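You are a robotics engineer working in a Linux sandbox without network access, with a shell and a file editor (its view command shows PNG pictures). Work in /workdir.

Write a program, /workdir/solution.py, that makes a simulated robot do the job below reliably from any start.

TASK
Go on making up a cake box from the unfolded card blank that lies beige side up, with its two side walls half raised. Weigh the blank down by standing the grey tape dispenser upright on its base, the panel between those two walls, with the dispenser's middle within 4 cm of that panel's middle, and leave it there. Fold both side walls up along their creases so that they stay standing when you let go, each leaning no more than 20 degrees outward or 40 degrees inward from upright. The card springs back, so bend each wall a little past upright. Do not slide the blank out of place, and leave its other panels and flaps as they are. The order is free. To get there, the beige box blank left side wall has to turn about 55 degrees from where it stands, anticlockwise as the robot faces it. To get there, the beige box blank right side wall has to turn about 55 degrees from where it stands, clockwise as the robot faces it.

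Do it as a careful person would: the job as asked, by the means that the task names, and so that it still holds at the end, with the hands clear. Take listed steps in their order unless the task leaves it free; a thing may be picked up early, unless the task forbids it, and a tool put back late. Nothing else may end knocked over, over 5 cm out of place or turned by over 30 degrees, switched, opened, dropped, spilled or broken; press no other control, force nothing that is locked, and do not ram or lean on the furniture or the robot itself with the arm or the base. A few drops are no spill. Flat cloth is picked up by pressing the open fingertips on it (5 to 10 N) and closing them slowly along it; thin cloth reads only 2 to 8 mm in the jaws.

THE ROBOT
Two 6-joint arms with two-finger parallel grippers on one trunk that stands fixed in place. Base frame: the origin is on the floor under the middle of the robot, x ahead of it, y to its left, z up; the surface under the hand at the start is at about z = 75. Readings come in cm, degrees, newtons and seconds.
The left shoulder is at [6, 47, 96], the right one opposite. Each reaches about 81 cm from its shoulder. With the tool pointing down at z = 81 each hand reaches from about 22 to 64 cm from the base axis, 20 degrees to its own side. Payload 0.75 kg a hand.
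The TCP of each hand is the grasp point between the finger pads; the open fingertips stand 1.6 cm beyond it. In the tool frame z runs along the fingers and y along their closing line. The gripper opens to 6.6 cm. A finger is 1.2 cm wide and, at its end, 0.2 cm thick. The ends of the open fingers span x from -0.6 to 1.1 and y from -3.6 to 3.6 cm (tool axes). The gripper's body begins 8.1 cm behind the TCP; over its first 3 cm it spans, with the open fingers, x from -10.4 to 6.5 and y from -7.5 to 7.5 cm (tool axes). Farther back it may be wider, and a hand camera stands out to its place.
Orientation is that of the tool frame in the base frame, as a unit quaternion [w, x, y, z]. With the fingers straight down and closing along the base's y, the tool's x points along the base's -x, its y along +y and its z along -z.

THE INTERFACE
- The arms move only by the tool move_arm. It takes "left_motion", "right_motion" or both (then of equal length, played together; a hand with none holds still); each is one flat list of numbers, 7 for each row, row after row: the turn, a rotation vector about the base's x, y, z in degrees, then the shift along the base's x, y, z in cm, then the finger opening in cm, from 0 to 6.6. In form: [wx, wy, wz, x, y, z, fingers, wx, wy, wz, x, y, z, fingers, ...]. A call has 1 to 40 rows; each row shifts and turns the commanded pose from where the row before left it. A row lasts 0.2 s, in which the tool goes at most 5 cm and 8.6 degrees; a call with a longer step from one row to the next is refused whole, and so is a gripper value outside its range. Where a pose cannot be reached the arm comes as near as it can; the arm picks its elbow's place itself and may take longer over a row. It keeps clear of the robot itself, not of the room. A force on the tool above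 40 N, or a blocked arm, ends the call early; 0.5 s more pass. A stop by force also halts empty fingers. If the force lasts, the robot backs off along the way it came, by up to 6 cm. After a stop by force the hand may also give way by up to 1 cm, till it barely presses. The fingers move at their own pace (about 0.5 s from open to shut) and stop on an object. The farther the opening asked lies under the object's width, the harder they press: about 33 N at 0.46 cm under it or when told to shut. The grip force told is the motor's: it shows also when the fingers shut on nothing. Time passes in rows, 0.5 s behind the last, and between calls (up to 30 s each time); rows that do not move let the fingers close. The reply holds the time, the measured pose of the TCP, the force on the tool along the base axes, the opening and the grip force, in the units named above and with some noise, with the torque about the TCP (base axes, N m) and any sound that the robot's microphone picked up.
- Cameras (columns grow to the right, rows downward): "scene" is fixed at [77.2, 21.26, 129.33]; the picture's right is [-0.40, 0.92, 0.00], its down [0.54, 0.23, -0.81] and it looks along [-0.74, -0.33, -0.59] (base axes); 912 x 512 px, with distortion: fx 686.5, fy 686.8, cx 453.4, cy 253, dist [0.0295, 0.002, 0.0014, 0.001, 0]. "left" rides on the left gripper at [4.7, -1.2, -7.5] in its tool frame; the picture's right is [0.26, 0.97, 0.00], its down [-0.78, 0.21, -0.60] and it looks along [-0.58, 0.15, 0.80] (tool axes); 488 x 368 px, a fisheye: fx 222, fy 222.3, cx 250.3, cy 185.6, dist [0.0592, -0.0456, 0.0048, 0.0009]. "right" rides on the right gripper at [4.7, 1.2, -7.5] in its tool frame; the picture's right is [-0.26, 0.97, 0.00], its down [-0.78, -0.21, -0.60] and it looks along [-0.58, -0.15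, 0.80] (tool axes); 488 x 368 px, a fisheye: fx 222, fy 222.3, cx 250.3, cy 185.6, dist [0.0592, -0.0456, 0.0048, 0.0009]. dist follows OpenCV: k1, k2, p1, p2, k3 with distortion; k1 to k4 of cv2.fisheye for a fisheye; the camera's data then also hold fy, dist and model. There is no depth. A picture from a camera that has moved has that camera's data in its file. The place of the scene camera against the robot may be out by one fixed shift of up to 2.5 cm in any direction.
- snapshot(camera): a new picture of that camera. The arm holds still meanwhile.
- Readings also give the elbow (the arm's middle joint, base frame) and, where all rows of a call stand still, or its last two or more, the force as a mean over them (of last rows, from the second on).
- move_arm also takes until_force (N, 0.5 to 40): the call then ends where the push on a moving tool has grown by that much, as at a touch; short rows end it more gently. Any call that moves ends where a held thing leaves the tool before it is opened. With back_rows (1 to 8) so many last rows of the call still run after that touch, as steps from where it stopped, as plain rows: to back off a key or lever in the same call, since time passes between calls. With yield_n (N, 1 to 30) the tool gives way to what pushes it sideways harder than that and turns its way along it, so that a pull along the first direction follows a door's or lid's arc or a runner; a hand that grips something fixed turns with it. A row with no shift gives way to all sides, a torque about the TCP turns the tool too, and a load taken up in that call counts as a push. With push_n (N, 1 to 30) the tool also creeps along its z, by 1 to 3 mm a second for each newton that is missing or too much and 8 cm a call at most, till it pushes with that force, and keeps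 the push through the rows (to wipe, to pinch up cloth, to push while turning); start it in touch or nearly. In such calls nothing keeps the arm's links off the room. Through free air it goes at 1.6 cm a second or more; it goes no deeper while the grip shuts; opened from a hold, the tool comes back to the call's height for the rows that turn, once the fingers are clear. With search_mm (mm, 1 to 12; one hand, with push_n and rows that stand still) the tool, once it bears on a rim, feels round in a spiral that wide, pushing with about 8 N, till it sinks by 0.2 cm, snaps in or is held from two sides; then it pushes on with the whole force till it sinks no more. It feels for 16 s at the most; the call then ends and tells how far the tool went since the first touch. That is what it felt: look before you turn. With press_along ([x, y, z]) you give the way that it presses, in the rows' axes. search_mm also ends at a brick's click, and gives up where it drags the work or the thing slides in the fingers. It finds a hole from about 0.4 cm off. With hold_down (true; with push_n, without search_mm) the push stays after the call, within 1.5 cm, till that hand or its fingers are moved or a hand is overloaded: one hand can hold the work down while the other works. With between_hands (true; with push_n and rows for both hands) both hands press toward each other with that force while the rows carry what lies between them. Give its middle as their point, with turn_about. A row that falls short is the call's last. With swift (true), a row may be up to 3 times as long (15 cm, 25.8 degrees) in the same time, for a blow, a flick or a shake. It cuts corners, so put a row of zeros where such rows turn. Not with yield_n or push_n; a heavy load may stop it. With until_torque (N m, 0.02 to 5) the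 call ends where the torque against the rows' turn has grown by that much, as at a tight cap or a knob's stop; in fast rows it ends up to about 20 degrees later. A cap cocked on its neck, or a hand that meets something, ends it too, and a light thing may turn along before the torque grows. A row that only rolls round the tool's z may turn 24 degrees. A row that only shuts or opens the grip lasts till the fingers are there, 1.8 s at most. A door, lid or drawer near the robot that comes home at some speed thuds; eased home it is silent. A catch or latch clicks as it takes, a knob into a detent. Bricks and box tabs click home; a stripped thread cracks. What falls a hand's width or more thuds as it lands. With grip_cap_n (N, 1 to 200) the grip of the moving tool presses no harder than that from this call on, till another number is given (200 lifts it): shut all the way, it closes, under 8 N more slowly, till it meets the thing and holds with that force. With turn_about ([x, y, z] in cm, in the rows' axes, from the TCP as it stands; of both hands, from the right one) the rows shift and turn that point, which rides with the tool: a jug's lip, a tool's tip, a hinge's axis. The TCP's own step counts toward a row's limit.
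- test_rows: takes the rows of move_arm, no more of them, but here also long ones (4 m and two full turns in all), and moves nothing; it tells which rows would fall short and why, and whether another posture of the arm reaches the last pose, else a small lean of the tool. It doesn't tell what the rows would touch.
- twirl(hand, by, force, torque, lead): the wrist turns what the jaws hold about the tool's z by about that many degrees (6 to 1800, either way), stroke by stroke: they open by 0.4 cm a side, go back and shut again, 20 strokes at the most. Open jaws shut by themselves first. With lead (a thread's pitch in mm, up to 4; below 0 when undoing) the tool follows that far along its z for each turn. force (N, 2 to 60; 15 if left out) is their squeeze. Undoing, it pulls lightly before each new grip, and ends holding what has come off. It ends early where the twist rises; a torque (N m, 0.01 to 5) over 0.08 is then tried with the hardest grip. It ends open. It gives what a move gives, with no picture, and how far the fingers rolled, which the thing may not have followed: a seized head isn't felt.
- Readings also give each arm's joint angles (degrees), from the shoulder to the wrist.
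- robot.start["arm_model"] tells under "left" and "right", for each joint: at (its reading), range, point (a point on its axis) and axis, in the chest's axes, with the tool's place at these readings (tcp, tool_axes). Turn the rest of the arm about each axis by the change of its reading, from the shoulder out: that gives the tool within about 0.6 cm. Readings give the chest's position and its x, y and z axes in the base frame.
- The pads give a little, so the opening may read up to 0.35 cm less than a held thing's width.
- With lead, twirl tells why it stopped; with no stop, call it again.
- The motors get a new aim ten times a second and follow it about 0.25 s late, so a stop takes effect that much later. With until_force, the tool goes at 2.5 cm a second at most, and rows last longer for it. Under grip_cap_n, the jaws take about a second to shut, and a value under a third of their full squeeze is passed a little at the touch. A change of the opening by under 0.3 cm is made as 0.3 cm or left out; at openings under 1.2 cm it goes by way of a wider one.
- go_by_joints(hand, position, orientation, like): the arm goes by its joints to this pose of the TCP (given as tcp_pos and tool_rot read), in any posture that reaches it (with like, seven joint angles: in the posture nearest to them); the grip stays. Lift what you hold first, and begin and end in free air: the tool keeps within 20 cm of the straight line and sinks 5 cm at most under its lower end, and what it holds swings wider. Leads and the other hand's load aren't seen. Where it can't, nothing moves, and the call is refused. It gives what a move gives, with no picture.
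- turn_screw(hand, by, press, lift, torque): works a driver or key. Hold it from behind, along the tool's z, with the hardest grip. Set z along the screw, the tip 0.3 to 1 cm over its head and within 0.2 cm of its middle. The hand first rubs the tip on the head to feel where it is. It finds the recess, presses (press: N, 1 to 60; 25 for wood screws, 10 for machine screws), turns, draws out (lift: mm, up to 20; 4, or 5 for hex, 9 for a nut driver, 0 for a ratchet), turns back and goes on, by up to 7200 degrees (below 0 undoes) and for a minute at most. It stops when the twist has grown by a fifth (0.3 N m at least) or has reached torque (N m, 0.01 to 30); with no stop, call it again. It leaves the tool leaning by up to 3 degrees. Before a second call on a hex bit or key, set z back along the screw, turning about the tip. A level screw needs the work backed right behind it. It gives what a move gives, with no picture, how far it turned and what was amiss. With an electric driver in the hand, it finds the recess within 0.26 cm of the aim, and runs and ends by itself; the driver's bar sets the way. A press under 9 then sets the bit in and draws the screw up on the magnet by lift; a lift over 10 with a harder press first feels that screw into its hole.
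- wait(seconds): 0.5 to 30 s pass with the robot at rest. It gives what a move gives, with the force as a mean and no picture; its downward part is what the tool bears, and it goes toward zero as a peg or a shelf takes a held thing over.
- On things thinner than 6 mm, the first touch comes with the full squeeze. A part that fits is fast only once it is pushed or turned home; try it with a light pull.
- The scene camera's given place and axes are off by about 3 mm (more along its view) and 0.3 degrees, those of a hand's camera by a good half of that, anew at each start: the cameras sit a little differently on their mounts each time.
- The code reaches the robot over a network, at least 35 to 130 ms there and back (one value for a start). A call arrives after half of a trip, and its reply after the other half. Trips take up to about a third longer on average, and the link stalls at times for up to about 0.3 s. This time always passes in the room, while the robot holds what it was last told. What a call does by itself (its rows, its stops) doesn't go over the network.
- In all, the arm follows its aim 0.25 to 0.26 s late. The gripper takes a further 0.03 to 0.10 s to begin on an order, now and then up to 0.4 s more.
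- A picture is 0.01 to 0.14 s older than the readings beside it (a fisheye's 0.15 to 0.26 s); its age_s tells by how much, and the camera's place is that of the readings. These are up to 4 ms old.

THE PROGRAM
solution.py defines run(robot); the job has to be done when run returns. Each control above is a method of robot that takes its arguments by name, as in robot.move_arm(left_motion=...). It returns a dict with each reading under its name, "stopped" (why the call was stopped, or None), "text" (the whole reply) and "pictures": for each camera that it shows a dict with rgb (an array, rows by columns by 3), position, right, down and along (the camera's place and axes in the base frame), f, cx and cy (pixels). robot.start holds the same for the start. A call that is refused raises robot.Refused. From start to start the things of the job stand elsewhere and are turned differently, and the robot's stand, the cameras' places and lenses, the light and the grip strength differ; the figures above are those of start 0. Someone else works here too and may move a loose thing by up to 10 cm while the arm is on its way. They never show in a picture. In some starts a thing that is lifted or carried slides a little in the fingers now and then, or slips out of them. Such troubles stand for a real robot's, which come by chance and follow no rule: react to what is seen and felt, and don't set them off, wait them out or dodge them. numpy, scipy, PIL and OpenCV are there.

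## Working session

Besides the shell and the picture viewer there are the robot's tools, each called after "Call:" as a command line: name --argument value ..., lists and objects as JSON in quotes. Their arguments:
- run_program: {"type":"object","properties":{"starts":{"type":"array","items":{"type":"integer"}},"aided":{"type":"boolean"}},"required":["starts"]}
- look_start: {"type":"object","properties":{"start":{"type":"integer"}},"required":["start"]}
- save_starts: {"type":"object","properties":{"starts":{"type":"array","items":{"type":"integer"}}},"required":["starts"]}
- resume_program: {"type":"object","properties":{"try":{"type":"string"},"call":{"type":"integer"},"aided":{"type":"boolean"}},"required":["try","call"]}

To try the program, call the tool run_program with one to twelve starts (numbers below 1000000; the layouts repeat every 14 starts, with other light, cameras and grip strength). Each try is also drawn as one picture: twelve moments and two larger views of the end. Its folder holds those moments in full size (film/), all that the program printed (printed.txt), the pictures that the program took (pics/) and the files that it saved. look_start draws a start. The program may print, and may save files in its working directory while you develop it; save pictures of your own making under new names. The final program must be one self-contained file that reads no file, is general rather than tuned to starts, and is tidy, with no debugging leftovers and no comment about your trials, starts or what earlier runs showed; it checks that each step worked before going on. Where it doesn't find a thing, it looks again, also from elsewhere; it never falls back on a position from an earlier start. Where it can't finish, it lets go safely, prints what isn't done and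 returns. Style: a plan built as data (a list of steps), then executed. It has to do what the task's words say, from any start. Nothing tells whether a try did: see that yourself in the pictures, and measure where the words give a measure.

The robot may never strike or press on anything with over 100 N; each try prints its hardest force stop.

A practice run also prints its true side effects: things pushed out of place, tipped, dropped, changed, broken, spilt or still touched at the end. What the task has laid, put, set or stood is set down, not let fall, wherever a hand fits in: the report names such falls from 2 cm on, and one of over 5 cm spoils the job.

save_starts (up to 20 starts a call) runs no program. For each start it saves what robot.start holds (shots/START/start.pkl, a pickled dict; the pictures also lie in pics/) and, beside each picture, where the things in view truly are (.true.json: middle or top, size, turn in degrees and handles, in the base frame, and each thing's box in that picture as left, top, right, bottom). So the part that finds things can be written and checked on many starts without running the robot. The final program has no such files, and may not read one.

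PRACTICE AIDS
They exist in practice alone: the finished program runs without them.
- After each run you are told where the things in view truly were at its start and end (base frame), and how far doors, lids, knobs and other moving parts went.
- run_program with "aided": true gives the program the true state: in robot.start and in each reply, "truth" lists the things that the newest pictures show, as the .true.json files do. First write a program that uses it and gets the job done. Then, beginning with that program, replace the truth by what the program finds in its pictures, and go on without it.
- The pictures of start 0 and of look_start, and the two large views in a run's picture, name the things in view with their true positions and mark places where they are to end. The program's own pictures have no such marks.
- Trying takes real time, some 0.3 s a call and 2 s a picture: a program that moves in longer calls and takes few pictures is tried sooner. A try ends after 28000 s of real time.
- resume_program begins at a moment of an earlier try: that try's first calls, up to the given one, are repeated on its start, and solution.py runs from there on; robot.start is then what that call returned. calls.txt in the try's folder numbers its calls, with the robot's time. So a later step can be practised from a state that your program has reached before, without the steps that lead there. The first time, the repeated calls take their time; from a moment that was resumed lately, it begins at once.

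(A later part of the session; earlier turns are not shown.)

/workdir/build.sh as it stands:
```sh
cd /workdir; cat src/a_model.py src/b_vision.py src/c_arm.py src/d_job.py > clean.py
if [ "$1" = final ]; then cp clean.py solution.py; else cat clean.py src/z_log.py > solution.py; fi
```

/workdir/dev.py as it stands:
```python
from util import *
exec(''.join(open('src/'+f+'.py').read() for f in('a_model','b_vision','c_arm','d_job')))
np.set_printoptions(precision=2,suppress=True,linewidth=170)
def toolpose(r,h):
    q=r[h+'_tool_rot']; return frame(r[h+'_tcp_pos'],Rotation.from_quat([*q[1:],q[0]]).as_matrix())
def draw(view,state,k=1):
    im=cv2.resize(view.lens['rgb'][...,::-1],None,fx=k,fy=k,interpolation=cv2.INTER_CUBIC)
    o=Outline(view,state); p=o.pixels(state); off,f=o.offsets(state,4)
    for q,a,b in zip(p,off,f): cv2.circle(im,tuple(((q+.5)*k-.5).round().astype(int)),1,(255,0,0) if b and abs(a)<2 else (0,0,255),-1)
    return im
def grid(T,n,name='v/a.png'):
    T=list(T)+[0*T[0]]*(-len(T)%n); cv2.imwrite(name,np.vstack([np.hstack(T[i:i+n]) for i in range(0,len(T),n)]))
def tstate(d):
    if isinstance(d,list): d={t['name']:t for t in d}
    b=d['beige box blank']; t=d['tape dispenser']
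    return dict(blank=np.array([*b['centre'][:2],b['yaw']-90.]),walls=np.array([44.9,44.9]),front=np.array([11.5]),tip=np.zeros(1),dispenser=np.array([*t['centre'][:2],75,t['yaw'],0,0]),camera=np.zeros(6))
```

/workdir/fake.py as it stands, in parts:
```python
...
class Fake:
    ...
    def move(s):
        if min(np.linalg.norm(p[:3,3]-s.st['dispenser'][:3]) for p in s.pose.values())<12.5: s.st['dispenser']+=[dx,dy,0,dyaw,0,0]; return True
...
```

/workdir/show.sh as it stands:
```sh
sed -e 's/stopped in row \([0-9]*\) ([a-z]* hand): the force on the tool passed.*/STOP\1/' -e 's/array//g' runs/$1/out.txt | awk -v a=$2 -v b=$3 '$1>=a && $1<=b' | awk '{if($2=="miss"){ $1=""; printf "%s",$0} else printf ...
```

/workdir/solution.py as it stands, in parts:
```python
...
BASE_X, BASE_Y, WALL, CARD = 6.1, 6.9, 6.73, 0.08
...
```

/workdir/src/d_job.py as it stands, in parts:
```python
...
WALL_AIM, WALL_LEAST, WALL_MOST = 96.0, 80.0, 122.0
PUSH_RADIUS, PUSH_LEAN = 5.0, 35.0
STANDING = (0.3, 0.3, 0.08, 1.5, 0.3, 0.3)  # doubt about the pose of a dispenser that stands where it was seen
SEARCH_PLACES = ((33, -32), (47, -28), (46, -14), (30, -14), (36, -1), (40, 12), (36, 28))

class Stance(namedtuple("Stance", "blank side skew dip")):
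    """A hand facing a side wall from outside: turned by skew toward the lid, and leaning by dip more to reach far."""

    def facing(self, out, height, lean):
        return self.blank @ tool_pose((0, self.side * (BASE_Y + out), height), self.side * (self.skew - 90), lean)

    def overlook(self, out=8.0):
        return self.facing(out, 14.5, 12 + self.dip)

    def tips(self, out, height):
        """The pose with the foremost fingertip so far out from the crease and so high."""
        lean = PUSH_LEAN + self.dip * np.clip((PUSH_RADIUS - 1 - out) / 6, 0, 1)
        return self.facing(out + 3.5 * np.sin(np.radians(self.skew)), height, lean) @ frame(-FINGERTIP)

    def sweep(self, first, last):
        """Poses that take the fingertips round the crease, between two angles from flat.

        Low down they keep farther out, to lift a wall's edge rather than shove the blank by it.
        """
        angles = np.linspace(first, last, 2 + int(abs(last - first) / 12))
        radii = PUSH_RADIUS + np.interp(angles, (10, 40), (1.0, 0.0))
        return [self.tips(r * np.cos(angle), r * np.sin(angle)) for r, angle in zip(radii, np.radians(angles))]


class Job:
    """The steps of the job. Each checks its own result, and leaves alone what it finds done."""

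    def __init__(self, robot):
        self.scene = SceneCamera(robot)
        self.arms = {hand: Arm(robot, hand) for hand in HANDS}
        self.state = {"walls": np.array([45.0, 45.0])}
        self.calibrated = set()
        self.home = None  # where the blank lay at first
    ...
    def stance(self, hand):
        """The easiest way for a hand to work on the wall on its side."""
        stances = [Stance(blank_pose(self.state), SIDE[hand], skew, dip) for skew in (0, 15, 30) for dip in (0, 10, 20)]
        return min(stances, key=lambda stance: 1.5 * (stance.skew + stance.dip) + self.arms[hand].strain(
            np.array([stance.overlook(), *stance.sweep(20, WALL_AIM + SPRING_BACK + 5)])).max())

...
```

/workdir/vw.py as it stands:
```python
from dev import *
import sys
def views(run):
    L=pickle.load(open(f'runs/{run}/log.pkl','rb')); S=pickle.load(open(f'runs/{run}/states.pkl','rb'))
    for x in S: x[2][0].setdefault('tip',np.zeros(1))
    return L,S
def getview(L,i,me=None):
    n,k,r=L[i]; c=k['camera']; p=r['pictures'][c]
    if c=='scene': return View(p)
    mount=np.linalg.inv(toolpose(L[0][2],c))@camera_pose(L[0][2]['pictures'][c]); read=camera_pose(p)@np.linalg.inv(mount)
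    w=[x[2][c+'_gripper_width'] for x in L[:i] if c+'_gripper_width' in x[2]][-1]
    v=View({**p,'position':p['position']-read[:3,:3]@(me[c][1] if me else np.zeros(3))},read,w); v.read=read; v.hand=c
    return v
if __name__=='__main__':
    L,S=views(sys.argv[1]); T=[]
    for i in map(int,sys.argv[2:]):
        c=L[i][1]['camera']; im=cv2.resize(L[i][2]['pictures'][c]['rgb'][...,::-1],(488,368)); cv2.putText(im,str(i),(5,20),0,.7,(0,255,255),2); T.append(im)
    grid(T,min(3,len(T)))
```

```bash
cd /workdir && sed -n 261,520p src/d_job.py; cat src/z_log.py; cat drop_hook.py
```

```text
        """The arm of that hand, with the other one out of its way."""
        self.park(set(HANDS) - {hand})
        return self.arms[hand]

    def stance(self, hand):
        """The easiest way for a hand to work on the wall on its side."""
        stances = [Stance(blank_pose(self.state), SIDE[hand], skew, dip) for skew in (0, 15, 30) for dip in (0, 10, 20)]
        return min(stances, key=lambda stance: 1.5 * (stance.skew + stance.dip) + self.arms[hand].strain(
            np.array([stance.overlook(), *stance.sweep(20, WALL_AIM + SPRING_BACK + 5)])).max())

    def calibrate(self, hand):
        """With the fingers seen against the blank, measure the camera's mount and the blank's place."""
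        if hand in self.calibrated:
            return
        arm = self.take(hand)
        for out in (8, 10, 6.5):
            arm.travel(self.stance(hand).overlook(out))
            shift = finger_shift(arm.view(), arm.read)
            if shift is not None:
                arm.mount_error = arm.mount_error + shift
                break
        view, prior = arm.view(), {**self.state, "camera": arm.error}
        del prior["dispenser"]
        doubt = 0.5 if self.calibrated else 1.5
        fit = locate(view, prior, {"blank": (doubt, doubt, 0.3), "front": (1,), "camera": arm.doubt})
        if not convincing(*support(view, fit)["blank"]):
            raise Trouble("the blank is not where it was seen")
        correction = blank_pose(fit) @ np.linalg.inv(blank_pose(prior))
        self.scene.error[3:5] += fit["blank"][:2] - prior["blank"][:2]
        self.adopt(arm, {**fit, "dispenser": dispenser_state(correction @ dispenser_pose(self.state))})
        self.home = fit["blank"]
        self.calibrated.add(hand)

    # ---- the dispenser

    def seated(self):
        """Whether the dispenser stands in the middle of the base and leaves the walls room to bend."""
        return (np.linalg.norm(self.state["dispenser"][:2] - self.state["blank"][:2]) < 3.4
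                and bend_room(self.state, dispenser_pose(self.state)).min() > WALL_LEAST + SPRING_BACK)

    def weigh_down(self):
        for _ in range(5):
            if self.seated():
                return
            for hand in HANDS:  # a dispenser that has slipped may have pressed a wall down
                if gap(self.state, dispenser_pose(self.state), SIDE_WALLS, [hand]) < 0.5:
                    self.measure_wall(hand)
            transfer = Planner(self.arms.values(), self.state).route()[0]
            arm, self.target = self.take(transfer.arm.hand), transfer.target
            self.pick_up(arm, transfer.grasp)
            self.lift(arm)
            self.carry(arm)
            self.set_down(arm)
            self.look(arm, "dispenser")
        if not self.seated():
            raise Trouble("the dispenser does not stand in the middle of the base")

    def pick_up(self, arm, grasp):
        def above(height):
            return raised(dispenser_pose(self.state) @ grasp, height)

        def lined_up(height):
            step = way(arm.pose, above(height))
            along, across, up = np.abs(step[3:] @ dispenser_pose(self.state)[:3, :3])
            return across < 0.15 and along < 0.5 and up < 0.7 and np.linalg.norm(step[:3]) < 2.5

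        arm.travel(above(9.0))
        self.look(arm, "dispenser")
        for height in (6.5, 4.5, 4.5, 4.5, 4.5, 4.5):
            arm.move([above(height)])
            self.look(arm, "dispenser")
            if lined_up(4.5):
                break
        else:
            raise Trouble("the fingers do not line up with the dispenser")
        for height in (1.8, 0.0):
            arm.move([above(height)], speed=0.8)
            if arm.pose[2, 3] - above(height)[2, 3] > 0.8:
                raise Trouble("a finger came down on the dispenser")
        miss = way(grasp, np.linalg.inv(dispenser_pose(self.state)) @ arm.pose)
        self.in_hand = np.linalg.inv(stepped(grasp, miss * (0, 1, 0, 1, 0, 1)))  # the jaws even out the rest
        arm.grip(SHUT)
        if not arm.holding:
            raise Trouble("the fingers did not close on the dispenser's body")

    def check_hold(self, arm):
        """Measure how the dispenser sits in the fingers, and the hand's place if the blank shows past it."""
        if not arm.holding:
            raise Trouble("the dispenser has left the fingers")
        view = arm.view()
        prior = {**self.state, "dispenser": dispenser_state(arm.pose @ self.in_hand), "camera": arm.error}
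        self.adopt(arm, find_held(view, prior))
        self.in_hand = np.linalg.inv(arm.pose) @ dispenser_pose(self.state)

    def held_over(self, arm):
        """The pose that the held dispenser would stand in if it were lowered straight down."""
        x, y, _, yaw, _, _ = dispenser_state(arm.pose @ self.in_hand)
        return frame((x, y, TABLE), turn(yaw))

    def held_height(self, arm):
        return apply(arm.pose @ self.in_hand, DISPENSER_POINTS)[:, 2].min() - TABLE

    def lift(self, arm):
        grasp = np.linalg.inv(self.in_hand)
        start, *self.waypoints = carry_path(arm, self.state, grasp, self.held_over(arm), self.target)
        if np.linalg.norm(way(arm.pose, start)[3:5]) > 1.0:
            arm.move([start])
        climb = way(start, self.waypoints[0])
        arm.move([raised(start, 1.5)], speed=0.8)  # the arm sags about as far as it takes up the weight
        for _ in range(3):
            arm.move([stepped(start, climb * 2.5 / climb[5])], speed=0.8)
            if arm.pose[2, 3] > start[2, 3] + 1.9:
                self.state.update(tip=np.zeros(1), front=np.array([FRONT_ANGLE]),
                                  walls=np.maximum(self.state["walls"], SPRING_BACK))
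                return
        arm.lift_lever = min(arm.lift_lever, arm.lever(start)) - 2.0
        raise Trouble(f"the {arm.hand} arm cannot lift the dispenser so far out")

    def carry(self, arm):
        while self.waypoints:
            if not arm.holding:
                raise Trouble("the dispenser has left the fingers")
            arm.move(self.waypoints[:1])
            del self.waypoints[0]

    def set_down(self, arm):
        for height in (3.0, 1.0):
            self.check_hold(arm)
            if self.held_height(arm) > height:
                arm.move([raised(self.target @ np.linalg.inv(self.in_hand), height)])
        self.release(arm)

    def release(self, arm):
        """Lower the dispenser until the table bears it, open the fingers and lift them away."""
        self.touch_down(arm)
        standing = self.held_over(arm)
        self.state.update(dispenser=dispenser_state(standing), front=front_angle(self.state, standing[None]))
        arm.grip(OPEN)
        arm.move([raised(arm.pose, 3.5)], speed=0.5)
        arm.rise()

    def touch_down(self, arm):
        """Go down in small steps until the hand no longer follows."""
        stalls = 0
        for _ in range(40):
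            before = arm.pose[2, 3]
            arm.drive([raised(arm.command, -0.35)], rest=0)
            stalls = stalls + 1 if before - arm.pose[2, 3] < 0.15 else 0
            if stalls >= 2 and (self.held_height(arm) < 1.2 or arm.reading("contact_force")[2] > 18):
                return
        raise Trouble("the dispenser does not come down on the table")

    # ---- the walls

    def measure_wall(self, hand):
        arm = self.take(hand)
        arm.travel(self.stance(hand).overlook())
        view = self.look(arm, "blank")
        self.adopt(arm, find_wall(view, {**self.state, "camera": arm.error}, hand))
        return self.state["walls"][HANDS.index(hand)]

    def push_wall(self, hand, angle, bend):
        """Slip the fingertips under a wall, sweep it round its crease to bend, and let it spring back."""
        arm, stance = self.arms[hand], self.stance(hand)
        entry = np.clip(angle - 14, 9, 60)
        arm.move([stance.tips(8.5, 7)], speed=2.5)
        self.look(arm, "blank")
        arm.move([stance.tips(8.2, PUSH_RADIUS * np.sin(np.radians(entry)))])
        arm.move(stance.sweep(entry, 80), speed=0.7)
        arm.move(stance.sweep(80, bend)[1:], speed=0.7)
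        self.state["walls"][HANDS.index(hand)] = bend - SPRING_BACK
        arm.move(stance.sweep(bend, 70)[1:] + [stance.tips(7, 6)])

    def fold(self, hand):
        angle = self.measure_wall(hand)
        if not self.seated():
            raise Trouble("the blank is not weighed down")
        room = bend_room(self.state, dispenser_pose(self.state))[HANDS.index(hand)]
        for extra in (0, 6, 12):
            if angle >= WALL_LEAST:
                break
            self.push_wall(hand, angle, min(WALL_AIM + SPRING_BACK, room) + extra)
            angle = self.measure_wall(hand)
        if not WALL_LEAST <= angle <= WALL_MOST:
            raise Trouble(f"the wall stands at {angle:.0f} degrees from flat")

    # ---- ending and recovering

    def confirm(self):
        self.park()
        self.survey()
        if not self.seated():
            raise Trouble("the dispenser does not stand in the middle of the base")
        if np.linalg.norm(self.state["blank"][:2] - self.home[:2]) > 3:
            raise Trouble("the blank no longer lies where it lay")

    def let_go(self):
        """Set a held dispenser down clear of the side walls, open the hands and lift them away."""
        for arm in self.arms.values():
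            if arm.holding and gap(self.state, self.held_over(arm), SIDE_WALLS) < 0.3 and self.held_height(arm) > 2:
                self.carry(arm)
                self.set_down(arm)
            elif arm.holding:
                self.release(arm)
            elif arm.opening != OPEN:
                arm.grip(OPEN)
            arm.rise()


Step = namedtuple("Step", "name action arguments tries")

LET_GO = Step("have both hands empty and clear", Job.let_go, (), 5)
PLAN = [
    LET_GO,
    Step("find the blank and the dispenser", Job.survey, (), 2),
    Step("calibrate the left hand", Job.calibrate, ("left",), 3),
    Step("calibrate the right hand", Job.calibrate, ("right",), 3),
    Step("stand the dispenser on the base", Job.weigh_down, (), 8),
    Step("fold up the side wall on the robot's right", Job.fold, ("right",), 3),
    Step("fold up the side wall on the robot's left", Job.fold, ("left",), 3),
    Step("check the result with the hands clear", Job.confirm, (), 2),
]


def run(robot):
    """Work through the plan. After a trouble, go through it again from the top, while that step has tries left."""
    job, failures = Job(robot), Counter()

    def works(step):
        try:
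            step.action(job, *step.arguments)
            return True
        except (Trouble, robot.Refused) as trouble:
            print(f"{step.name}: {trouble}")
            failures[step] += 1
            return False

    while undone := list(itertools.dropwhile(works, PLAN)):
        if failures[undone[0]] >= undone[0].tries:
            works(LET_GO)
            print("Not done:", "; ".join(step.name for step in undone))
            return
    print("Done: the dispenser stands on the base and both side walls are up.")


import pickle as _pk
np.set_printoptions(precision=2,suppress=True,linewidth=200)
_O=open('out.txt','w')
def _P(*a): print(len(_R.log)-1,*a,file=_O,flush=True)
class _Rec:
    def __init__(s,r): s._r=r; s.start=r.start; s.Refused=r.Refused; s.log=[('start',{},r.start)]
    def __getattr__(s,n):
        def f(**k):
            x=getattr(s._r,n)(**k); s.log.append((n,k,x))
            if n=='move_arm':
                h='left' if 'left_motion' in k else 'right'
                _P('   mv',h[0],x['clock'],x[h+'_tcp_pos'],'F%.0f'%np.linalg.norm(x[h+'_contact_force']),x[h+'_contact_force'][2],'w',x[h+'_gripper_width'],x['stopped'] or '',[l for l in x['text'].split('\n') if 'sound' in l or 'heard' in l] or '')
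            for t in x.get('truth',[]) if n=='snapshot' else []:
                if t['name']=='tape dispenser': _P('   true',t['centre'],t['yaw'],t['tilt'])
            return x
        return f
def _hook(n):
    f=getattr(Job,n)
    def g(s,*a):
        if n=='push_wall': _P(n,a)
        if n=='pick_up': _P(n,a[0].hand,dispenser_state(a[1])[3:5],'->',dispenser_state(np.linalg.inv(blank_pose(s.state))@s.target))
        pre=_pk.dumps((s.state,{h:(x.error,x.mount_error) for h,x in s.arms.items()},s.in_hand,s.scene.error))
        try: r=f(s,*a)
        finally: _S.append((len(_R.log)-1,n,_pk.loads(pre)))
        if n=='look': _P(' look',a[0].hand[0],a[0].error,[(c,round(float(b),2)) for c,b in support(r,{**s.state,'camera':a[0].error}).values()],'rel',(np.linalg.inv(dispenser_pose(s.state))@a[0].pose)[:3,3],'fr',s.state['front'])
        if n=='check_hold': _P(' hold',a[0].error,s.state['dispenser'],'tcp in disp',np.linalg.inv(s.in_hand)[:3,3],np.linalg.inv(s.in_hand)[:3,2])
        if n=='survey': _P('survey',s.state)
        if n=='measure_wall': _P('wall',a,round(r,1))
        if n=='touch_down': _P('touch',dispenser_state(a[0].pose@s.in_hand))
        if n=='calibrate': _P('cal',a,s.arms[a[0]].mount_error,s.arms[a[0]].error,s.state['blank'])
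        return r
    setattr(Job,n,g)
    PLAN[:]=[p._replace(action=g) if p.action is f else p for p in PLAN]
for _n in 'pick_up carry set_down push_wall look check_hold survey measure_wall touch_down calibrate'.split(): _hook(_n)
_mv=Arm.move
def _move(s,poses,speed=1.2):
    _mv(s,poses,speed); _P('      miss',way(poses[-1],s.pose),'span %.1f'%np.linalg.norm(s.wrist(s.read)))
Arm.move=_move
_run=run; _S=[]
def run(robot):
    global _R
    _R=_Rec(robot)
    try: _run(_R)
    finally: _pk.dump(_R.log,open('log.pkl','wb')); _pk.dump(_S,open('states.pkl','wb'))

_carry=Job.carry; _dropped=[]
def _c(s,arm):
    if not _dropped:
        _dropped.append(1); thr=s.state['blank'][1]+(-12 if s.state['blank'][0]<45 else -7)
        while True:
            a,b=(arm.pose@s.in_hand)[1,3],(s.waypoints[0]@s.in_hand)[1,3]
            if b>thr:
                arm.move([stepped(arm.pose,way(arm.pose,s.waypoints[0])*(thr-a)/(b-a))]); arm.grip(OPEN); raise Trouble('practice drop')
            arm.move([s.waypoints.pop(0)])
    _carry(s,arm)
Job.carry=_c
```

```bash
cd /workdir && sh build.sh && (time python3 fake.py 13 slip stop | tail -8); (time python3 fake.py 6 blind | tail -8); awk 'length>120{print FILENAME": "FNR}' src/[a-d]*.py; python3 -m pyflakes clean.py 2>&1 | head; for n in $(grep -oE '\b[A-Z][A-Z_]{2,}\b' clean.py | sort | uniq -c | awk '$1==1{print $2}'); do echo once: $n; done; for n in $(grep -oE 'def [a-z_]+' clean.py | awk '{print $2}' | sort -u); do c=$(grep -c "\b$n\b" clean.py); [ $c -lt 2 ] && echo unused $n; done; true
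```

```text
  grip right
  EVENT stop 46
stand the dispenser on the base: the right arm was stopped: force
  released [  44.24    8.7    75.79 -161.97    0.33  -14.85]
  push right 45.0 113
  push left 45.0 113
Done: the dispenser stands on the base and both side walls are up.
13 87 calls [   1.54   -0.4     0.   -161.97    0.      0.  ] [96. 96.] [] 37
  grip right
  released [ 30.85  -2.42  75.01 149.87  -0.05   0.05]
  grip left
  released [  45.35   16.56   75.02 -179.89    0.17   -0.05]
  push right 45.0 113
  push left 45.0 113
Done: the dispenser stands on the base and both side walls are up.
6 123 calls [   1.45   -0.04    0.   -179.89    0.      0.  ] [96. 96.] [] 27
python3.13: No module named pyflakes
once: TCP
real	0m37.320s
user	0m31.183s
sys	0m6.136s

real	0m27.197s
user	0m24.529s
sys	0m2.673s
```

```bash
cd /workdir && sh build.sh && cat drop_hook.py >> solution.py && python3 -c "import ast;ast.parse(open('solution.py').read())"
```

```text
(no output)
```

Call:
run_program --starts '[55,50]' --aided true

```text
start 55: the program ran to its end; ended at 166 s after 78 calls; force stops 0; side effects: none; picture: runs/017_start55/film.png
truly, at the start (base frame, cm): tape dispenser middle [38.2, -19.5, 78.6], turned 121.0 degrees; beige box blank middle [42.7, 9.1, 75.0], turned 90.0 degrees; beige box blank left side wall middle [42.7, -0.2, 77.4], turned to 44.9 degrees (shut 90.0, open 0.0); beige box blank right side wall middle [42.7, 18.4, 77.4], turned to 44.9 degrees (shut 90.0, open 0.0); beige box blank right front hook flap middle [32.9, 19.5, 76.4], turned to 10.5 degrees (shut 90.0, open 0.0); beige box blank front wall middle [33.3, 9.1, 75.7], turned to 11.5 degrees (shut 90.0, open 0.0); beige box blank left front hook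 flap middle [32.8, -1.3, 76.2], turned to 6.5 degrees (shut 90.0, open 0.0); beige box blank right back hook flap middle [52.7, 19.5, 75.6], turned to 8.6 degrees (shut 90.0, open 0.0); beige box blank back wall middle [52.2, 9.1, 75.0], turned to -0.0 degrees (shut 90.0, open 0.0); beige box blank left back hook flap middle [52.7, -1.3, 75.4], turned to 5.6 degrees (shut 90.0, open 0.0); top green box blank tuck flap middle [54.8, 36.3, 75.8], turned to -0.1 degrees (shut 90.0, open 0.0); green box blank tuck flap middle [54.8, 36.3, 75.7], turned to -0.1 degrees (shut 90.0, open 0.0); order card middle [50.0, -35.0, 75.0], turned -88.0 degrees; green box blank tuck flap middle [54.5, 36.9, 75.4], turned to 0.0 degrees (shut 90.0, open 0.0); green box blank tuck flap middle [54.6, 37.1, 75.3], turned to 0.0 degrees (shut 90.0, open 0.0); beige box blank right dust flap middle [61.5, 13.7, 75.7], turned to 163.6 degrees (shut 90.0, open 0.0)
truly, at the end (base frame, cm): tape dispenser middle [44.3, 10.0, 78.7], turned -167.0 degrees; beige box blank middle [42.8, 10.4, 75.0], turned 89.0 degrees; beige box blank left side wall middle [42.7, 3.4, 78.4], turned to 88.5 degrees (shut 90.0, open 0.0); beige box blank right side wall middle [43.0, 17.0, 78.4], turned to 95.8 degrees (shut 90.0, open 0.0); ink pad middle [49.9, -50.5, 75.7], turned -90.0 degrees; beige box blank right front hook flap middle [33.1, 21.0, 76.1], turned to 10.6 degrees (shut 90.0, open 0.0); order card middle [50.0, -35.0, 75.0], turned -88.0 degrees; green box blank tuck flap middle [54.5, 36.9, 75.4], turned to 0.0 degrees (shut 90.0, open 0.0); green box blank tuck flap middle [54.6, 37.1, 75.3], turned to 0.0 degrees (shut 90.0, open 0.0); top green box blank tuck flap middle [54.8, 36.3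, 75.8], turned to -0.1 degrees (shut 90.0, open 0.0); green box blank tuck flap middle [54.8, 36.3, 75.7], turned to -0.1 degrees (shut 90.0, open 0.0); ink pad lid middle [57.1, -50.5, 75.2], turned to 180.0 degrees (shut 0.0, open 180.0); marker pen middle [53.0, -62.0, 75.9], turned -2.0 degrees; beige box blank right back hook flap middle [53.1, 20.6, 75.6], turned to 8.7 degrees (shut 90.0, open 0.0); top green box blank lid middle [61.8, 36.4, 75.8], turned to 0.0 degrees (shut 90.0, open 0.0); beige box blank front wall middle [33.5, 10.6, 75.4], turned to 6.2 degrees (shut 90.0, open 0.0)
truly, parts that move: beige box blank left side wall turns from 90 (shut) to 0 (open) degrees: 44.9 at the start, 7.8 to 105 on the way, 88.5 at the end; beige box blank right side wall turns from 90 (shut) to 0 (open) degrees: 44.9 at the start, 44.5 to 112.5 on the way, 95.8 at the end; beige box blank right front hook flap turns from 90 (shut) to 0 (open) degrees: 10.5 at the start, 10.5 to 10.9 on the way, 10.6 at the end; beige box blank front wall turns from 90 (shut) to 0 (open) degrees: 11.5 at the start, 0.6 to 11.5 on the way, 6.2 at the end; beige box blank left front hook flap turns from 90 (shut) to 0 (open) degrees: 6.5 at the start, 6.5 to 8.1 on the way, 6.7 at the end; beige box blank right back hook flap turns from 90 (shut) to 0 (open) degrees: 8.6 at the start, 8.5 to 8.7 on the way, 8.7 at the end; beige box blank back wall turns from 90 (shut) to 0 (open) degrees: -0 at the start, -0 to 0.1 on the way, 0 at the end; beige box blank left back hook flap turns from 90 (shut) to 0 (open) degrees: 5.6 at the start, 5.6 to 8.2 on the way, 5.7 at the end
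stand the dispenser on the base: practice drop
Done: the dispenser stands on the base and both side walls are up.

start 50: the program ran to its end; ended at 180 s after 90 calls; force stops 0; side effects: none; picture: runs/017_start50/film.png
truly, at the start (base frame, cm): tape dispenser middle [42.4, -21.9, 78.6], turned 51.0 degrees; beige box blank middle [47.3, 4.1, 75.0], turned 90.0 degrees; beige box blank left side wall middle [47.3, -5.2, 77.4], turned to 44.9 degrees (shut 90.0, open 0.0); beige box blank right side wall middle [47.3, 13.4, 77.4], turned to 44.9 degrees (shut 90.0, open 0.0); beige box blank left front hook flap middle [37.4, -6.3, 76.2], turned to 6.5 degrees (shut 90.0, open 0.0); beige box blank right front hook flap middle [37.5, 14.5, 76.4], turned to 10.5 degrees (shut 90.0, open 0.0); beige box blank front wall middle [37.9, 4.1, 75.7], turned to 11.5 degrees (shut 90.0, open 0.0); beige box blank right back hook flap middle [57.3, 14.5, 75.6], turned to 8.6 degrees (shut 90.0, open 0.0); beige box blank left back hook flap middle [57.3, -6.3, 75.4], turned to 5.6 degrees (shut 90.0, open 0.0); beige box blank back wall middle [56.7, 4.1, 75.0], turned to -0.0 degrees (shut 90.0, open 0.0); top green box blank tuck flap middle [59.8, 31.3, 75.8], turned to -0.1 degrees (shut 90.0, open 0.0); green box blank tuck flap middle [59.5, 31.9, 75.4], turned to 0.0 degrees (shut 90.0, open 0.0); green box blank tuck flap middle [60.1, 32.6, 75.6], turned to -0.0 degrees (shut 90.0, open 0.0); green box blank tuck flap middle [60.2, 34.6, 75.2], turned to 0.0 degrees (shut 90.0, open 0.0); top green box blank left dust flap middle [67.0, 22.5, 75.8], turned to 0.0 degrees (shut 90.0, open 0.0); green box blank left dust flap middle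 [67.0, 22.5, 75.7], turned to 0.0 degrees (shut 90.0, open 0.0)
truly, at the end (base frame, cm): tape dispenser middle [48.7, 6.7, 78.7], turned 12.0 degrees; beige box blank middle [47.4, 7.4, 75.0], turned 90.0 degrees; beige box blank left side wall middle [47.3, 1.1, 78.4], turned to 99.5 degrees (shut 90.0, open 0.0); beige box blank right side wall middle [47.4, 14.0, 78.4], turned to 96.7 degrees (shut 90.0, open 0.0); beige box blank right front hook flap middle [37.4, 17.9, 76.0], turned to 10.7 degrees (shut 90.0, open 0.0); beige box blank front wall middle [38.0, 7.5, 75.3], turned to 5.0 degrees (shut 90.0, open 0.0); beige box blank right back hook flap middle [57.4, 17.8, 75.6], turned to 8.7 degrees (shut 90.0, open 0.0); beige box blank left front hook flap middle [37.3, -2.9, 75.8], turned to 6.7 degrees (shut 90.0, open 0.0); beige box blank back wall middle [56.8, 7.4, 75.0], turned to 0.0 degrees (shut 90.0, open 0.0); beige box blank left back hook flap middle [57.4, -3.0, 75.4], turned to 5.7 degrees (shut 90.0, open 0.0); beige box blank right dust flap middle [66.2, 12.0, 75.7], turned to 163.3 degrees (shut 90.0, open 0.0); top green box blank tuck flap middle [59.8, 31.3, 75.8], turned to -0.1 degrees (shut 90.0, open 0.0); green box blank tuck flap middle [59.8, 31.3, 75.7], turned to -0.1 degrees (shut 90.0, open 0.0); green box blank tuck flap middle [59.5, 31.9, 75.4], turned to 0.0 degrees (shut 90.0, open 0.0); green box blank tuck flap middle [59.6, 32.1, 75.3], turned to 0.0 degrees (shut 90.0, open 0.0); green box blank tuck flap middle [60.1, 32.6, 75.6], turned to -0.0 degrees (shut 90.0, open 0.0)
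truly, parts that move: beige box blank left side wall turns from 90 (shut) to 0 (open) degrees: 44.9 at the start, 0.1 to 116.3 on the way, 99.5 at the end; beige box blank right side wall turns from 90 (shut) to 0 (open) degrees: 44.9 at the start, 44.6 to 113.3 on the way, 96.7 at the end; beige box blank left front hook flap turns from 90 (shut) to 0 (open) degrees: 6.5 at the start, 0 to 6.8 on the way, 6.7 at the end; beige box blank right front hook flap turns from 90 (shut) to 0 (open) degrees: 10.5 at the start, 10.5 to 10.8 on the way, 10.7 at the end; beige box blank front wall turns from 90 (shut) to 0 (open) degrees: 11.5 at the start, 0.4 to 11.5 on the way, 5 at the end; beige box blank right back hook flap turns from 90 (shut) to 0 (open) degrees: 8.6 at the start, 8.6 to 8.7 on the way, 8.7 at the end; beige box blank left back hook flap turns from 90 (shut) to 0 (open) degrees: 5.6 at the start, 0.1 to 5.8 on the way, 5.7 at the end; beige box blank back wall turns from 90 (shut) to 0 (open) degrees: -0 at the start, -0 to -0 on the way, 0 at the end
stand the dispenser on the base: practice drop
Done: the dispenser stands on the base and both side walls are up.
```

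```bash
cd /workdir && cat t36.py; python3 t36.py 017_start50 2>&1 | tail -50; python3 t36.py 017_start55 2>&1 | tail -40
```

```text
from vw import *
L,S=views(sys.argv[1]); last={}
for i,(n,k,r) in enumerate(L):
    o=[]
    for t in r.get('truth',[]):
        if t['name'] in('beige box blank','tape dispenser','beige box blank left side wall'):
            v=(t['centre'],t.get('yaw'),t.get('tilt')) if 'wall' not in t['name'] else {a:b for a,b in t.items() if a in('angle','now','at','turned_to','value')}
            if last.get(t['name'])!=v: o.append((t['name'].split()[-1],v)); last[t['name']]=v
    if o: print(i,*o)
0 ('dispenser', ([42.4, -21.9, 78.6], 51.0, 0)) ('blank', ([47.3, 4.1, 75.0], 90.0, 0)) ('wall', {'now': 44.9})
18 ('dispenser', ([42.3, -21.8, 78.6], 51.0, 0))
19 ('dispenser', ([41.7, -22.2, 78.8], 52.0, 1))
20 ('dispenser', ([42.5, -21.8, 81.1], 51.0, 1))
21 ('dispenser', ([42.6, -22.0, 85.3], 51.0, 1))
22 ('dispenser', ([44.3, -16.1, 85.7], 39.0, 3))
23 ('dispenser', ([45.9, -10.1, 85.3], 27.0, 6))
24 ('dispenser', ([47.6, -4.2, 85.2], 17.0, 10))
25 ('dispenser', ([47.7, -4.1, 85.2], 16.0, 10))
26 ('dispenser', ([47.5, -4.0, 78.7], 17.0, 0)) ('blank', ([47.5, 5.0, 75.0], 90.0, 0)) ('wall', {'now': 0.1})
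39 ('dispenser', ([47.6, -4.0, 78.7], 17.0, 0)) ('blank', ([47.5, 5.1, 75.1], 90.0, 0)) ('wall', {'now': 0.4})
40 ('dispenser', ([47.3, -4.2, 78.9], 17.0, 2)) ('blank', ([47.2, 4.7, 75.0], 89.0, 0)) ('wall', {'now': 2.9})
41 ('dispenser', ([48.4, -2.6, 81.0], 17.0, 1)) ('wall', {'now': 15.5})
42 ('dispenser', ([49.3, -1.9, 82.4], 17.0, 1))
43 ('dispenser', ([48.4, 3.8, 82.1], 11.0, 9))
46 ('dispenser', ([48.7, 3.4, 80.2], 11.0, 8))
47 ('dispenser', ([48.6, 3.4, 79.7], 11.0, 8))
48 ('dispenser', ([48.6, 3.4, 79.4], 11.0, 8))
49 ('dispenser', ([48.6, 3.4, 79.2], 11.0, 8))
50 ('dispenser', ([48.7, 3.5, 79.1], 11.0, 8))
51 ('dispenser', ([48.6, 3.8, 78.7], 12.0, 0)) ('blank', ([47.3, 4.5, 75.0], 90.0, 0)) ('wall', {'now': 15.4})
60 ('dispenser', ([48.6, 6.3, 78.7], 12.0, 0)) ('blank', ([47.3, 7.0, 75.0], 90.0, 0)) ('wall', {'now': 54.4})
61 ('dispenser', ([48.7, 6.7, 78.7], 12.0, 0)) ('blank', ([47.3, 7.5, 75.0], 90.0, 0)) ('wall', {'now': 73.5})
62 ('wall', {'now': 56.7})
69 ('wall', {'now': 77.0})
70 ('blank', ([47.4, 7.5, 75.0], 90.0, 0)) ('wall', {'now': 116.3})
71 ('wall', {'now': 99.5})
81 ('blank', ([47.4, 7.4, 75.0], 90.0, 0))
0 ('dispenser', ([38.2, -19.5, 78.6], 121.0, 0)) ('blank', ([42.7, 9.1, 75.0], 90.0, 0)) ('wall', {'now': 44.9})
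20 ('dispenser', ([37.8, -19.8, 79.0], 120.0, 1))
21 ('dispenser', ([38.2, -19.8, 80.9], 120.0, 1))
22 ('dispenser', ([38.3, -19.1, 85.4], 121.0, 0))
23 ('dispenser', ([40.1, -12.7, 85.8], 138.0, 5))
24 ('dispenser', ([41.7, -6.4, 85.2], 156.0, 7))
25 ('dispenser', ([42.4, -3.5, 85.2], 163.0, 9))
26 ('dispenser', ([42.4, -3.2, 78.7], 165.0, 1)) ('blank', ([42.6, 10.5, 76.0], 89.0, 8)) ('wall', {'now': 8.1})
39 ('dispenser', ([42.4, -3.3, 78.7], 165.0, 1)) ('blank', ([42.6, 10.4, 76.0], 89.0, 8)) ('wall', {'now': 7.9})
40 ('dispenser', ([42.1, -3.7, 78.8], 164.0, 1)) ('blank', ([42.4, 9.9, 76.0], 88.0, 8)) ('wall', {'now': 7.8})
41 ('dispenser', ([43.0, -2.0, 81.6], 164.0, 1)) ('blank', ([42.4, 10.0, 75.0], 88.0, 0)) ('wall', {'now': 20.4})
42 ('dispenser', ([43.1, -1.7, 82.3], 164.0, 1))
43 ('dispenser', ([43.7, 3.8, 82.8], 178.0, 8))
44 ('dispenser', ([44.5, 8.2, 82.1], -169.0, 15))
47 ('dispenser', ([44.5, 8.5, 80.0], -167.0, 16))
48 ('dispenser', ([44.6, 8.6, 80.0], -167.0, 16)) ('blank', ([42.5, 10.0, 75.0], 88.0, 0))
49 ('dispenser', ([44.6, 8.7, 79.9], -167.0, 16)) ('blank', ([42.6, 10.1, 75.0], 88.0, 0))
50 ('dispenser', ([44.2, 9.2, 78.7], -167.0, 0)) ('blank', ([42.8, 9.6, 75.0], 89.0, 0)) ('wall', {'now': 20.2})
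51 ('wall', {'now': 20.3})
59 ('dispenser', ([44.3, 10.0, 78.7], -166.0, 0)) ('blank', ([42.8, 10.4, 75.0], 89.0, 0)) ('wall', {'now': 67.6})
60 ('wall', {'now': 105.0})
61 ('wall', {'now': 88.4})
71 ('dispenser', ([44.3, 10.0, 78.7], -167.0, 0)) ('wall', {'now': 88.5})
```

View /workdir/runs/017_start50/film.png

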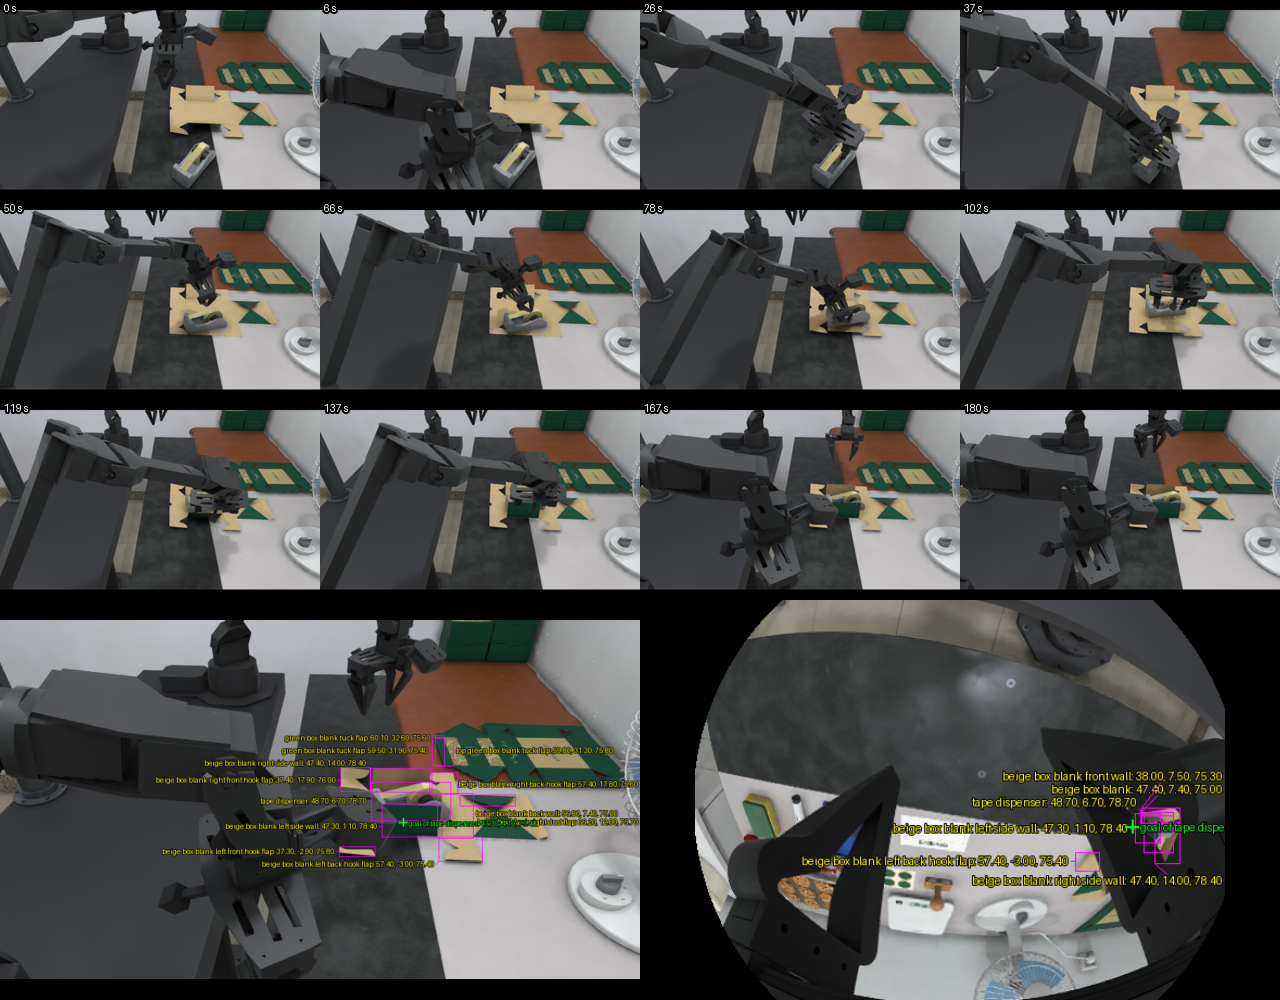

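```bash
cd /workdir && sh show.sh 017_start50 52 72; sh show.sh 017_start55 52 62; python3 vw.py 017_start50 56 58 65; ls runs/017_start50/film
```

```text
52 mv r 92.5 [47.16, 3.77, 81.95] F15 -8.0 w 6.59 miss [-0.37 0.35 -0.44 0.06 0.06 0.06] span 54.4
53 mv r 94.9 [44.59, 0.07, 90.1] F21 -3.2 w 6.59 miss [ 0.77 -0.93 0.51 0.33 0.54 0.7 ] span 50.4
54 true [48.6, 3.8, 78.7] 12.0 0
54 look r [-2.25 -0.86 1. 0.91 -0.17 -0.43] [(178, 0.99), (34, 1.0), (34, 1.0), (75, 0.88)] rel [-4.22 -3.16 14.71] fr [3.11]
55 mv r 101.9 [46.71, -10.07, 90.42] F18 1.3 w 6.59 miss [ 0.56 1.53 -0.47 0.06 0.06 0.49] span 51.8
56 true [48.6, 3.8, 78.7] 12.0 0
56 look r [-2.57 0.64 2.05 0.35 0.14 -0.47] [(170, 0.98), (45, 0.96), (45, 0.98), (68, 0.97)] rel [ -4.69 -13.26 14.93] fr [5.96]
56 wall ('right',) 15.0
56 push_wall ('right', np.float64(15.0), np.float64(109.81694591319695))
57 mv r 104.5 [46.99, -12.15, 83.67] F6 5.0 w 6.59 miss [-0.11 0.09 0.42 -0.23 -0.08 0.03] span 46.6
58 true [48.6, 3.8, 78.7] 12.0 0
58 look r [-1.44 0.83 3.02 0.15 0.36 -0.42] [(95, 0.97), (41, 1.0), (27, 1.0), (63, 0.8)] rel [ -5.19 -14.97 8.2 ] fr [5.55]
59 mv r 107.1 [47.23, -12.11, 77.45] F14 6.1 w 6.59 miss [ 0.25 0.1 0.05 -0.19 -0.12 0.09] span 46.6
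60 mv r 112.5 [47.58, -4.87, 81.15] F16 6.2 w 6.59 miss [-0.14 -0.24 -0.14 0.18 -0.11 -0.25] span 49.9
61 mv r 114.5 [47.36, -2.35, 80.89] F17 6.0 w 6.59 miss [-0.41 -0.05 0.03 -0.03 -0.08 -0.2 ] span 50.7
62 mv r 117.5 [47.34, -10.64, 82.6] F19 -7.8 w 6.59 miss [ 0.17 0.29 0.27 -0.08 0.15 0.02] span 47.6
63 mv r 119.5 [47.68, -10.56, 89.39] F9 -8.4 w 6.59 miss [ 0.01 -0.31 -0.09 0.34 0.08 -0.03] span 48.6
64 mv r 120.9 [47.25, -10.67, 90.02] F18 -1.6 w 6.59 miss [ 0.15 0.14 0.05 -0.17 -0. 0.1 ] span 51.1
65 true [48.7, 6.7, 78.7] 12.0 0
65 look r [-2.38 0.74 1.68 0.23 -2.78 -0.45] [(135, 0.96), (3, 0.3), (45, 1.0), (55, 0.93)] rel [ -5.34 -16.7 14.5 ] fr [5.82]
65 wall ('right',) 55.0
65 push_wall ('right', np.float64(55.0), np.float64(115.81694591319695))
66 mv r 123.3 [47.17, -9.34, 83.79] F6 5.5 w 6.59 miss [-0.36 -0.17 -0.22 -0.17 -0.19 0.18] span 48.2
67 true [48.7, 6.7, 78.7] 12.0 0
67 look r [-1.68 0.75 2.69 -0.03 -2.58 -0.46] [(92, 0.96), (1, 0.5), (29, 1.0), (55, 0.8)] rel [ -5.41 -15.02 8.27] fr [5.42]
68 mv r 125.5 [47.53, -9.04, 79.85] F13 5.5 w 6.59 miss [ 0.35 -0.4 0.02 -0.07 0.01 -0.06] span 48.3
69 mv r 130.1 [47.67, -1.89, 81.11] F18 5.1 w 6.59 miss [-0.24 0.18 0.06 0.1 -0.07 -0.34] span 51.9
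70 mv r 132.1 [47.62, 1.12, 80.83] F22 6.8 w 6.59 miss [-0.19 -0.12 -0.04 0.06 -0.02 -0.09] span 52.9
71 mv r 135.0 [47.5, -7.76, 82.61] F20 -8.8 w 6.59 miss [ 0.41 0.5 0.12 -0.09 0.09 -0.02] span 49.2
72 mv r 137.0 [47.81, -7.72, 89.59] F8 -8.4 w 6.59 miss [-0.3 -0.37 0.06 0.31 0.04 0.13] span 50.4


52 mv r 105.7 [39.46, 3.09, 90.1] F24 -2.5 w 6.59 miss [ 0.46 -0.44 0.65 -0.04 0.46 0.7 ] span 51.2
53 true [44.2, 9.2, 78.7] -167.0 0
53 look r [-1.22 -0.61 0.37 -1.1 1.31 -0.29] [(148, 0.98), (42, 0.91), (39, 1.0), (84, 0.89)] rel [ 5.7 5.08 14.82] fr [7.71]
54 mv r 112.8 [41.89, -5.08, 90.6] F7 6.7 w 6.59 miss [ 0.75 1.98 0.15 -0.08 0.06 0.81] span 51.4
55 true [44.2, 9.2, 78.7] -167.0 0
55 look r [-1.24 -0.04 0.78 -1.52 1.4 -0.29] [(176, 0.99), (17, 0.36), (46, 0.94), (70, 0.95)] rel [ 5.43 13.58 15.28] fr [6.56]
55 wall ('right',) 20.0
55 push_wall ('right', np.float64(20.0), 113.0)
56 mv r 115.7 [42.08, -7.07, 83.4] F8 6.8 w 6.59 miss [ 0.09 -0.12 0.32 -0.27 -0.22 -0.06] span 45.5
57 true [44.2, 9.2, 78.7] -167.0 0
57 look r [-1.11 -0. 1.19 -1.78 1.61 -0.28] [(89, 0.99), (35, 1.0), (33, 1.0), (50, 0.94)] rel [ 5.71 15.45 8.07] fr [6.28]
58 mv r 118.2 [42.52, -6.89, 77.21] F16 6.8 w 6.59 miss [ 0.25 0.14 0.03 -0.1 -0.13 -0.02] span 45.8
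59 mv r 123.3 [42.92, 0.37, 80.81] F20 5.4 w 6.59 miss [-0.77 -0.03 0.19 0.08 -0.1 -0.46] span 50.0
60 mv r 125.3 [43.01, 3.32, 80.73] F21 6.2 w 6.59 miss [-0.05 -0.04 0.05 0.09 0.12 -0.11] span 51.1
61 mv r 128.2 [42.7, -5.52, 82.54] F20 -8.3 w 6.59 miss [0.25 0.25 0.23 0.05 0.04 0.09] span 46.9
62 mv r 130.2 [42.95, -5.36, 89.06] F9 -8.6 w 6.59 miss [-0.26 0.1 -0.05 0.25 0.16 -0.22] span 48.1

00_0s.png
01_6s.png
02_26s.png
03_37s.png
04_50s.png
05_66s.png
06_78s.png
07_102s.png
08_119s.png
09_137s.png
10_167s.png
11_180s.png
```

View /workdir/v/a.png

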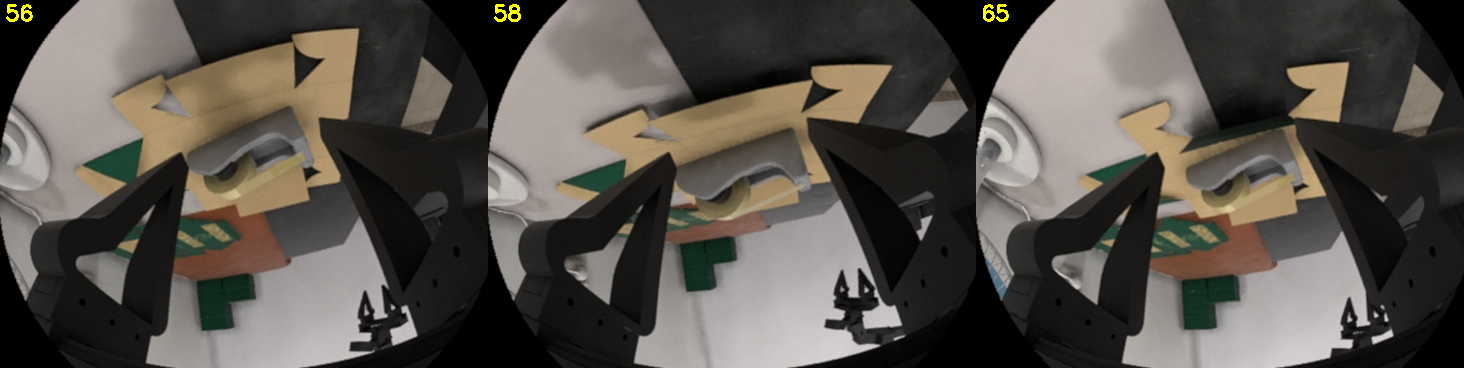

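```bash
cd /workdir && cp -r src src_v017 && python3 - <<'E'
p='src/d_job.py'; s=open(p).read()
def sub(a,b):
    global s
    assert s.count(a)==1,(a,s.count(a)); s=s.replace(a,b)
sub('''PUSH_RADIUS, PUSH_LEAN = 5.0, 35.0
''','''PUSH_DEPTH = 1.7  # how far under a wall's edge the fingertips push
PUSH_LEAN, FINGER_SLOPE = 35.0, 65.0  # the pushing hand's lean, and how steep that leaves the fingers' front
''')
sub('''class Stance(''','''def fingertip_place(angle, depth):
    """How far out from the crease and how high the fingertips are when they hold a wall at that angle from flat.

    A low wall rests on the fingers by its edge, which does not slide on them, so they must follow the edge's arc.
    """
    wall, fingers = np.radians([angle, max(angle, FINGER_SLOPE)])
    return WALL * np.cos(wall) - depth * np.cos(fingers), WALL * np.sin(wall) - depth * np.sin(fingers)


class Stance(''')
sub("np.clip((PUSH_RADIUS - 1 - out) / 6, 0, 1)","np.clip((4 - out) / 6, 0, 1)")
i=s.index("    def sweep(self"); j=s.index("class Job:")
s=s[:i]+'''    def sweep(self, first, last, depth=PUSH_DEPTH):
        """Poses that take the wall round its crease, between two angles from flat."""
        angles = np.linspace(first, last, 2 + int(abs(last - first) / 12))
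        return [self.tips(*fingertip_place(angle, depth)) for angle in angles]


'''+s[j:]
sub('''        entry = np.clip(angle - 14, 9, 60)
''','''        entry = np.clip(angle - 8, 15, 60)
        depth = min(PUSH_DEPTH, WALL * np.sin(np.radians(entry)) - 0.7)
''')
sub('''        arm.move([stance.tips(8.2, PUSH_RADIUS * np.sin(np.radians(entry)))])
        arm.move(stance.sweep(entry, 80), speed=0.7)
        arm.move(stance.sweep(80, bend)[1:], speed=0.7)
''','''        arm.move([stance.tips(8.2, fingertip_place(entry, depth)[1])])
        arm.move(stance.sweep(entry, 80, depth), speed=0.7)
        arm.move(stance.sweep(80, bend, depth)[1:], speed=0.7)
''')
sub("stance.sweep(bend, 70)[1:]","stance.sweep(bend, 70, depth)[1:]")
open(p,'w').write(s)
E
grep -n PUSH_RADIUS src/*.py fake.py; sh build.sh; python3 fake.py 2 | tail -4; cat drop_hook.py >> solution.py
```

```text
  push right 45.0 113
  push left 45.0 113
Done: the dispenser stands on the base and both side walls are up.
2 71 calls [   1.5    -0.78    0.   -167.8     0.      0.  ] [96. 96.] [] 21
```

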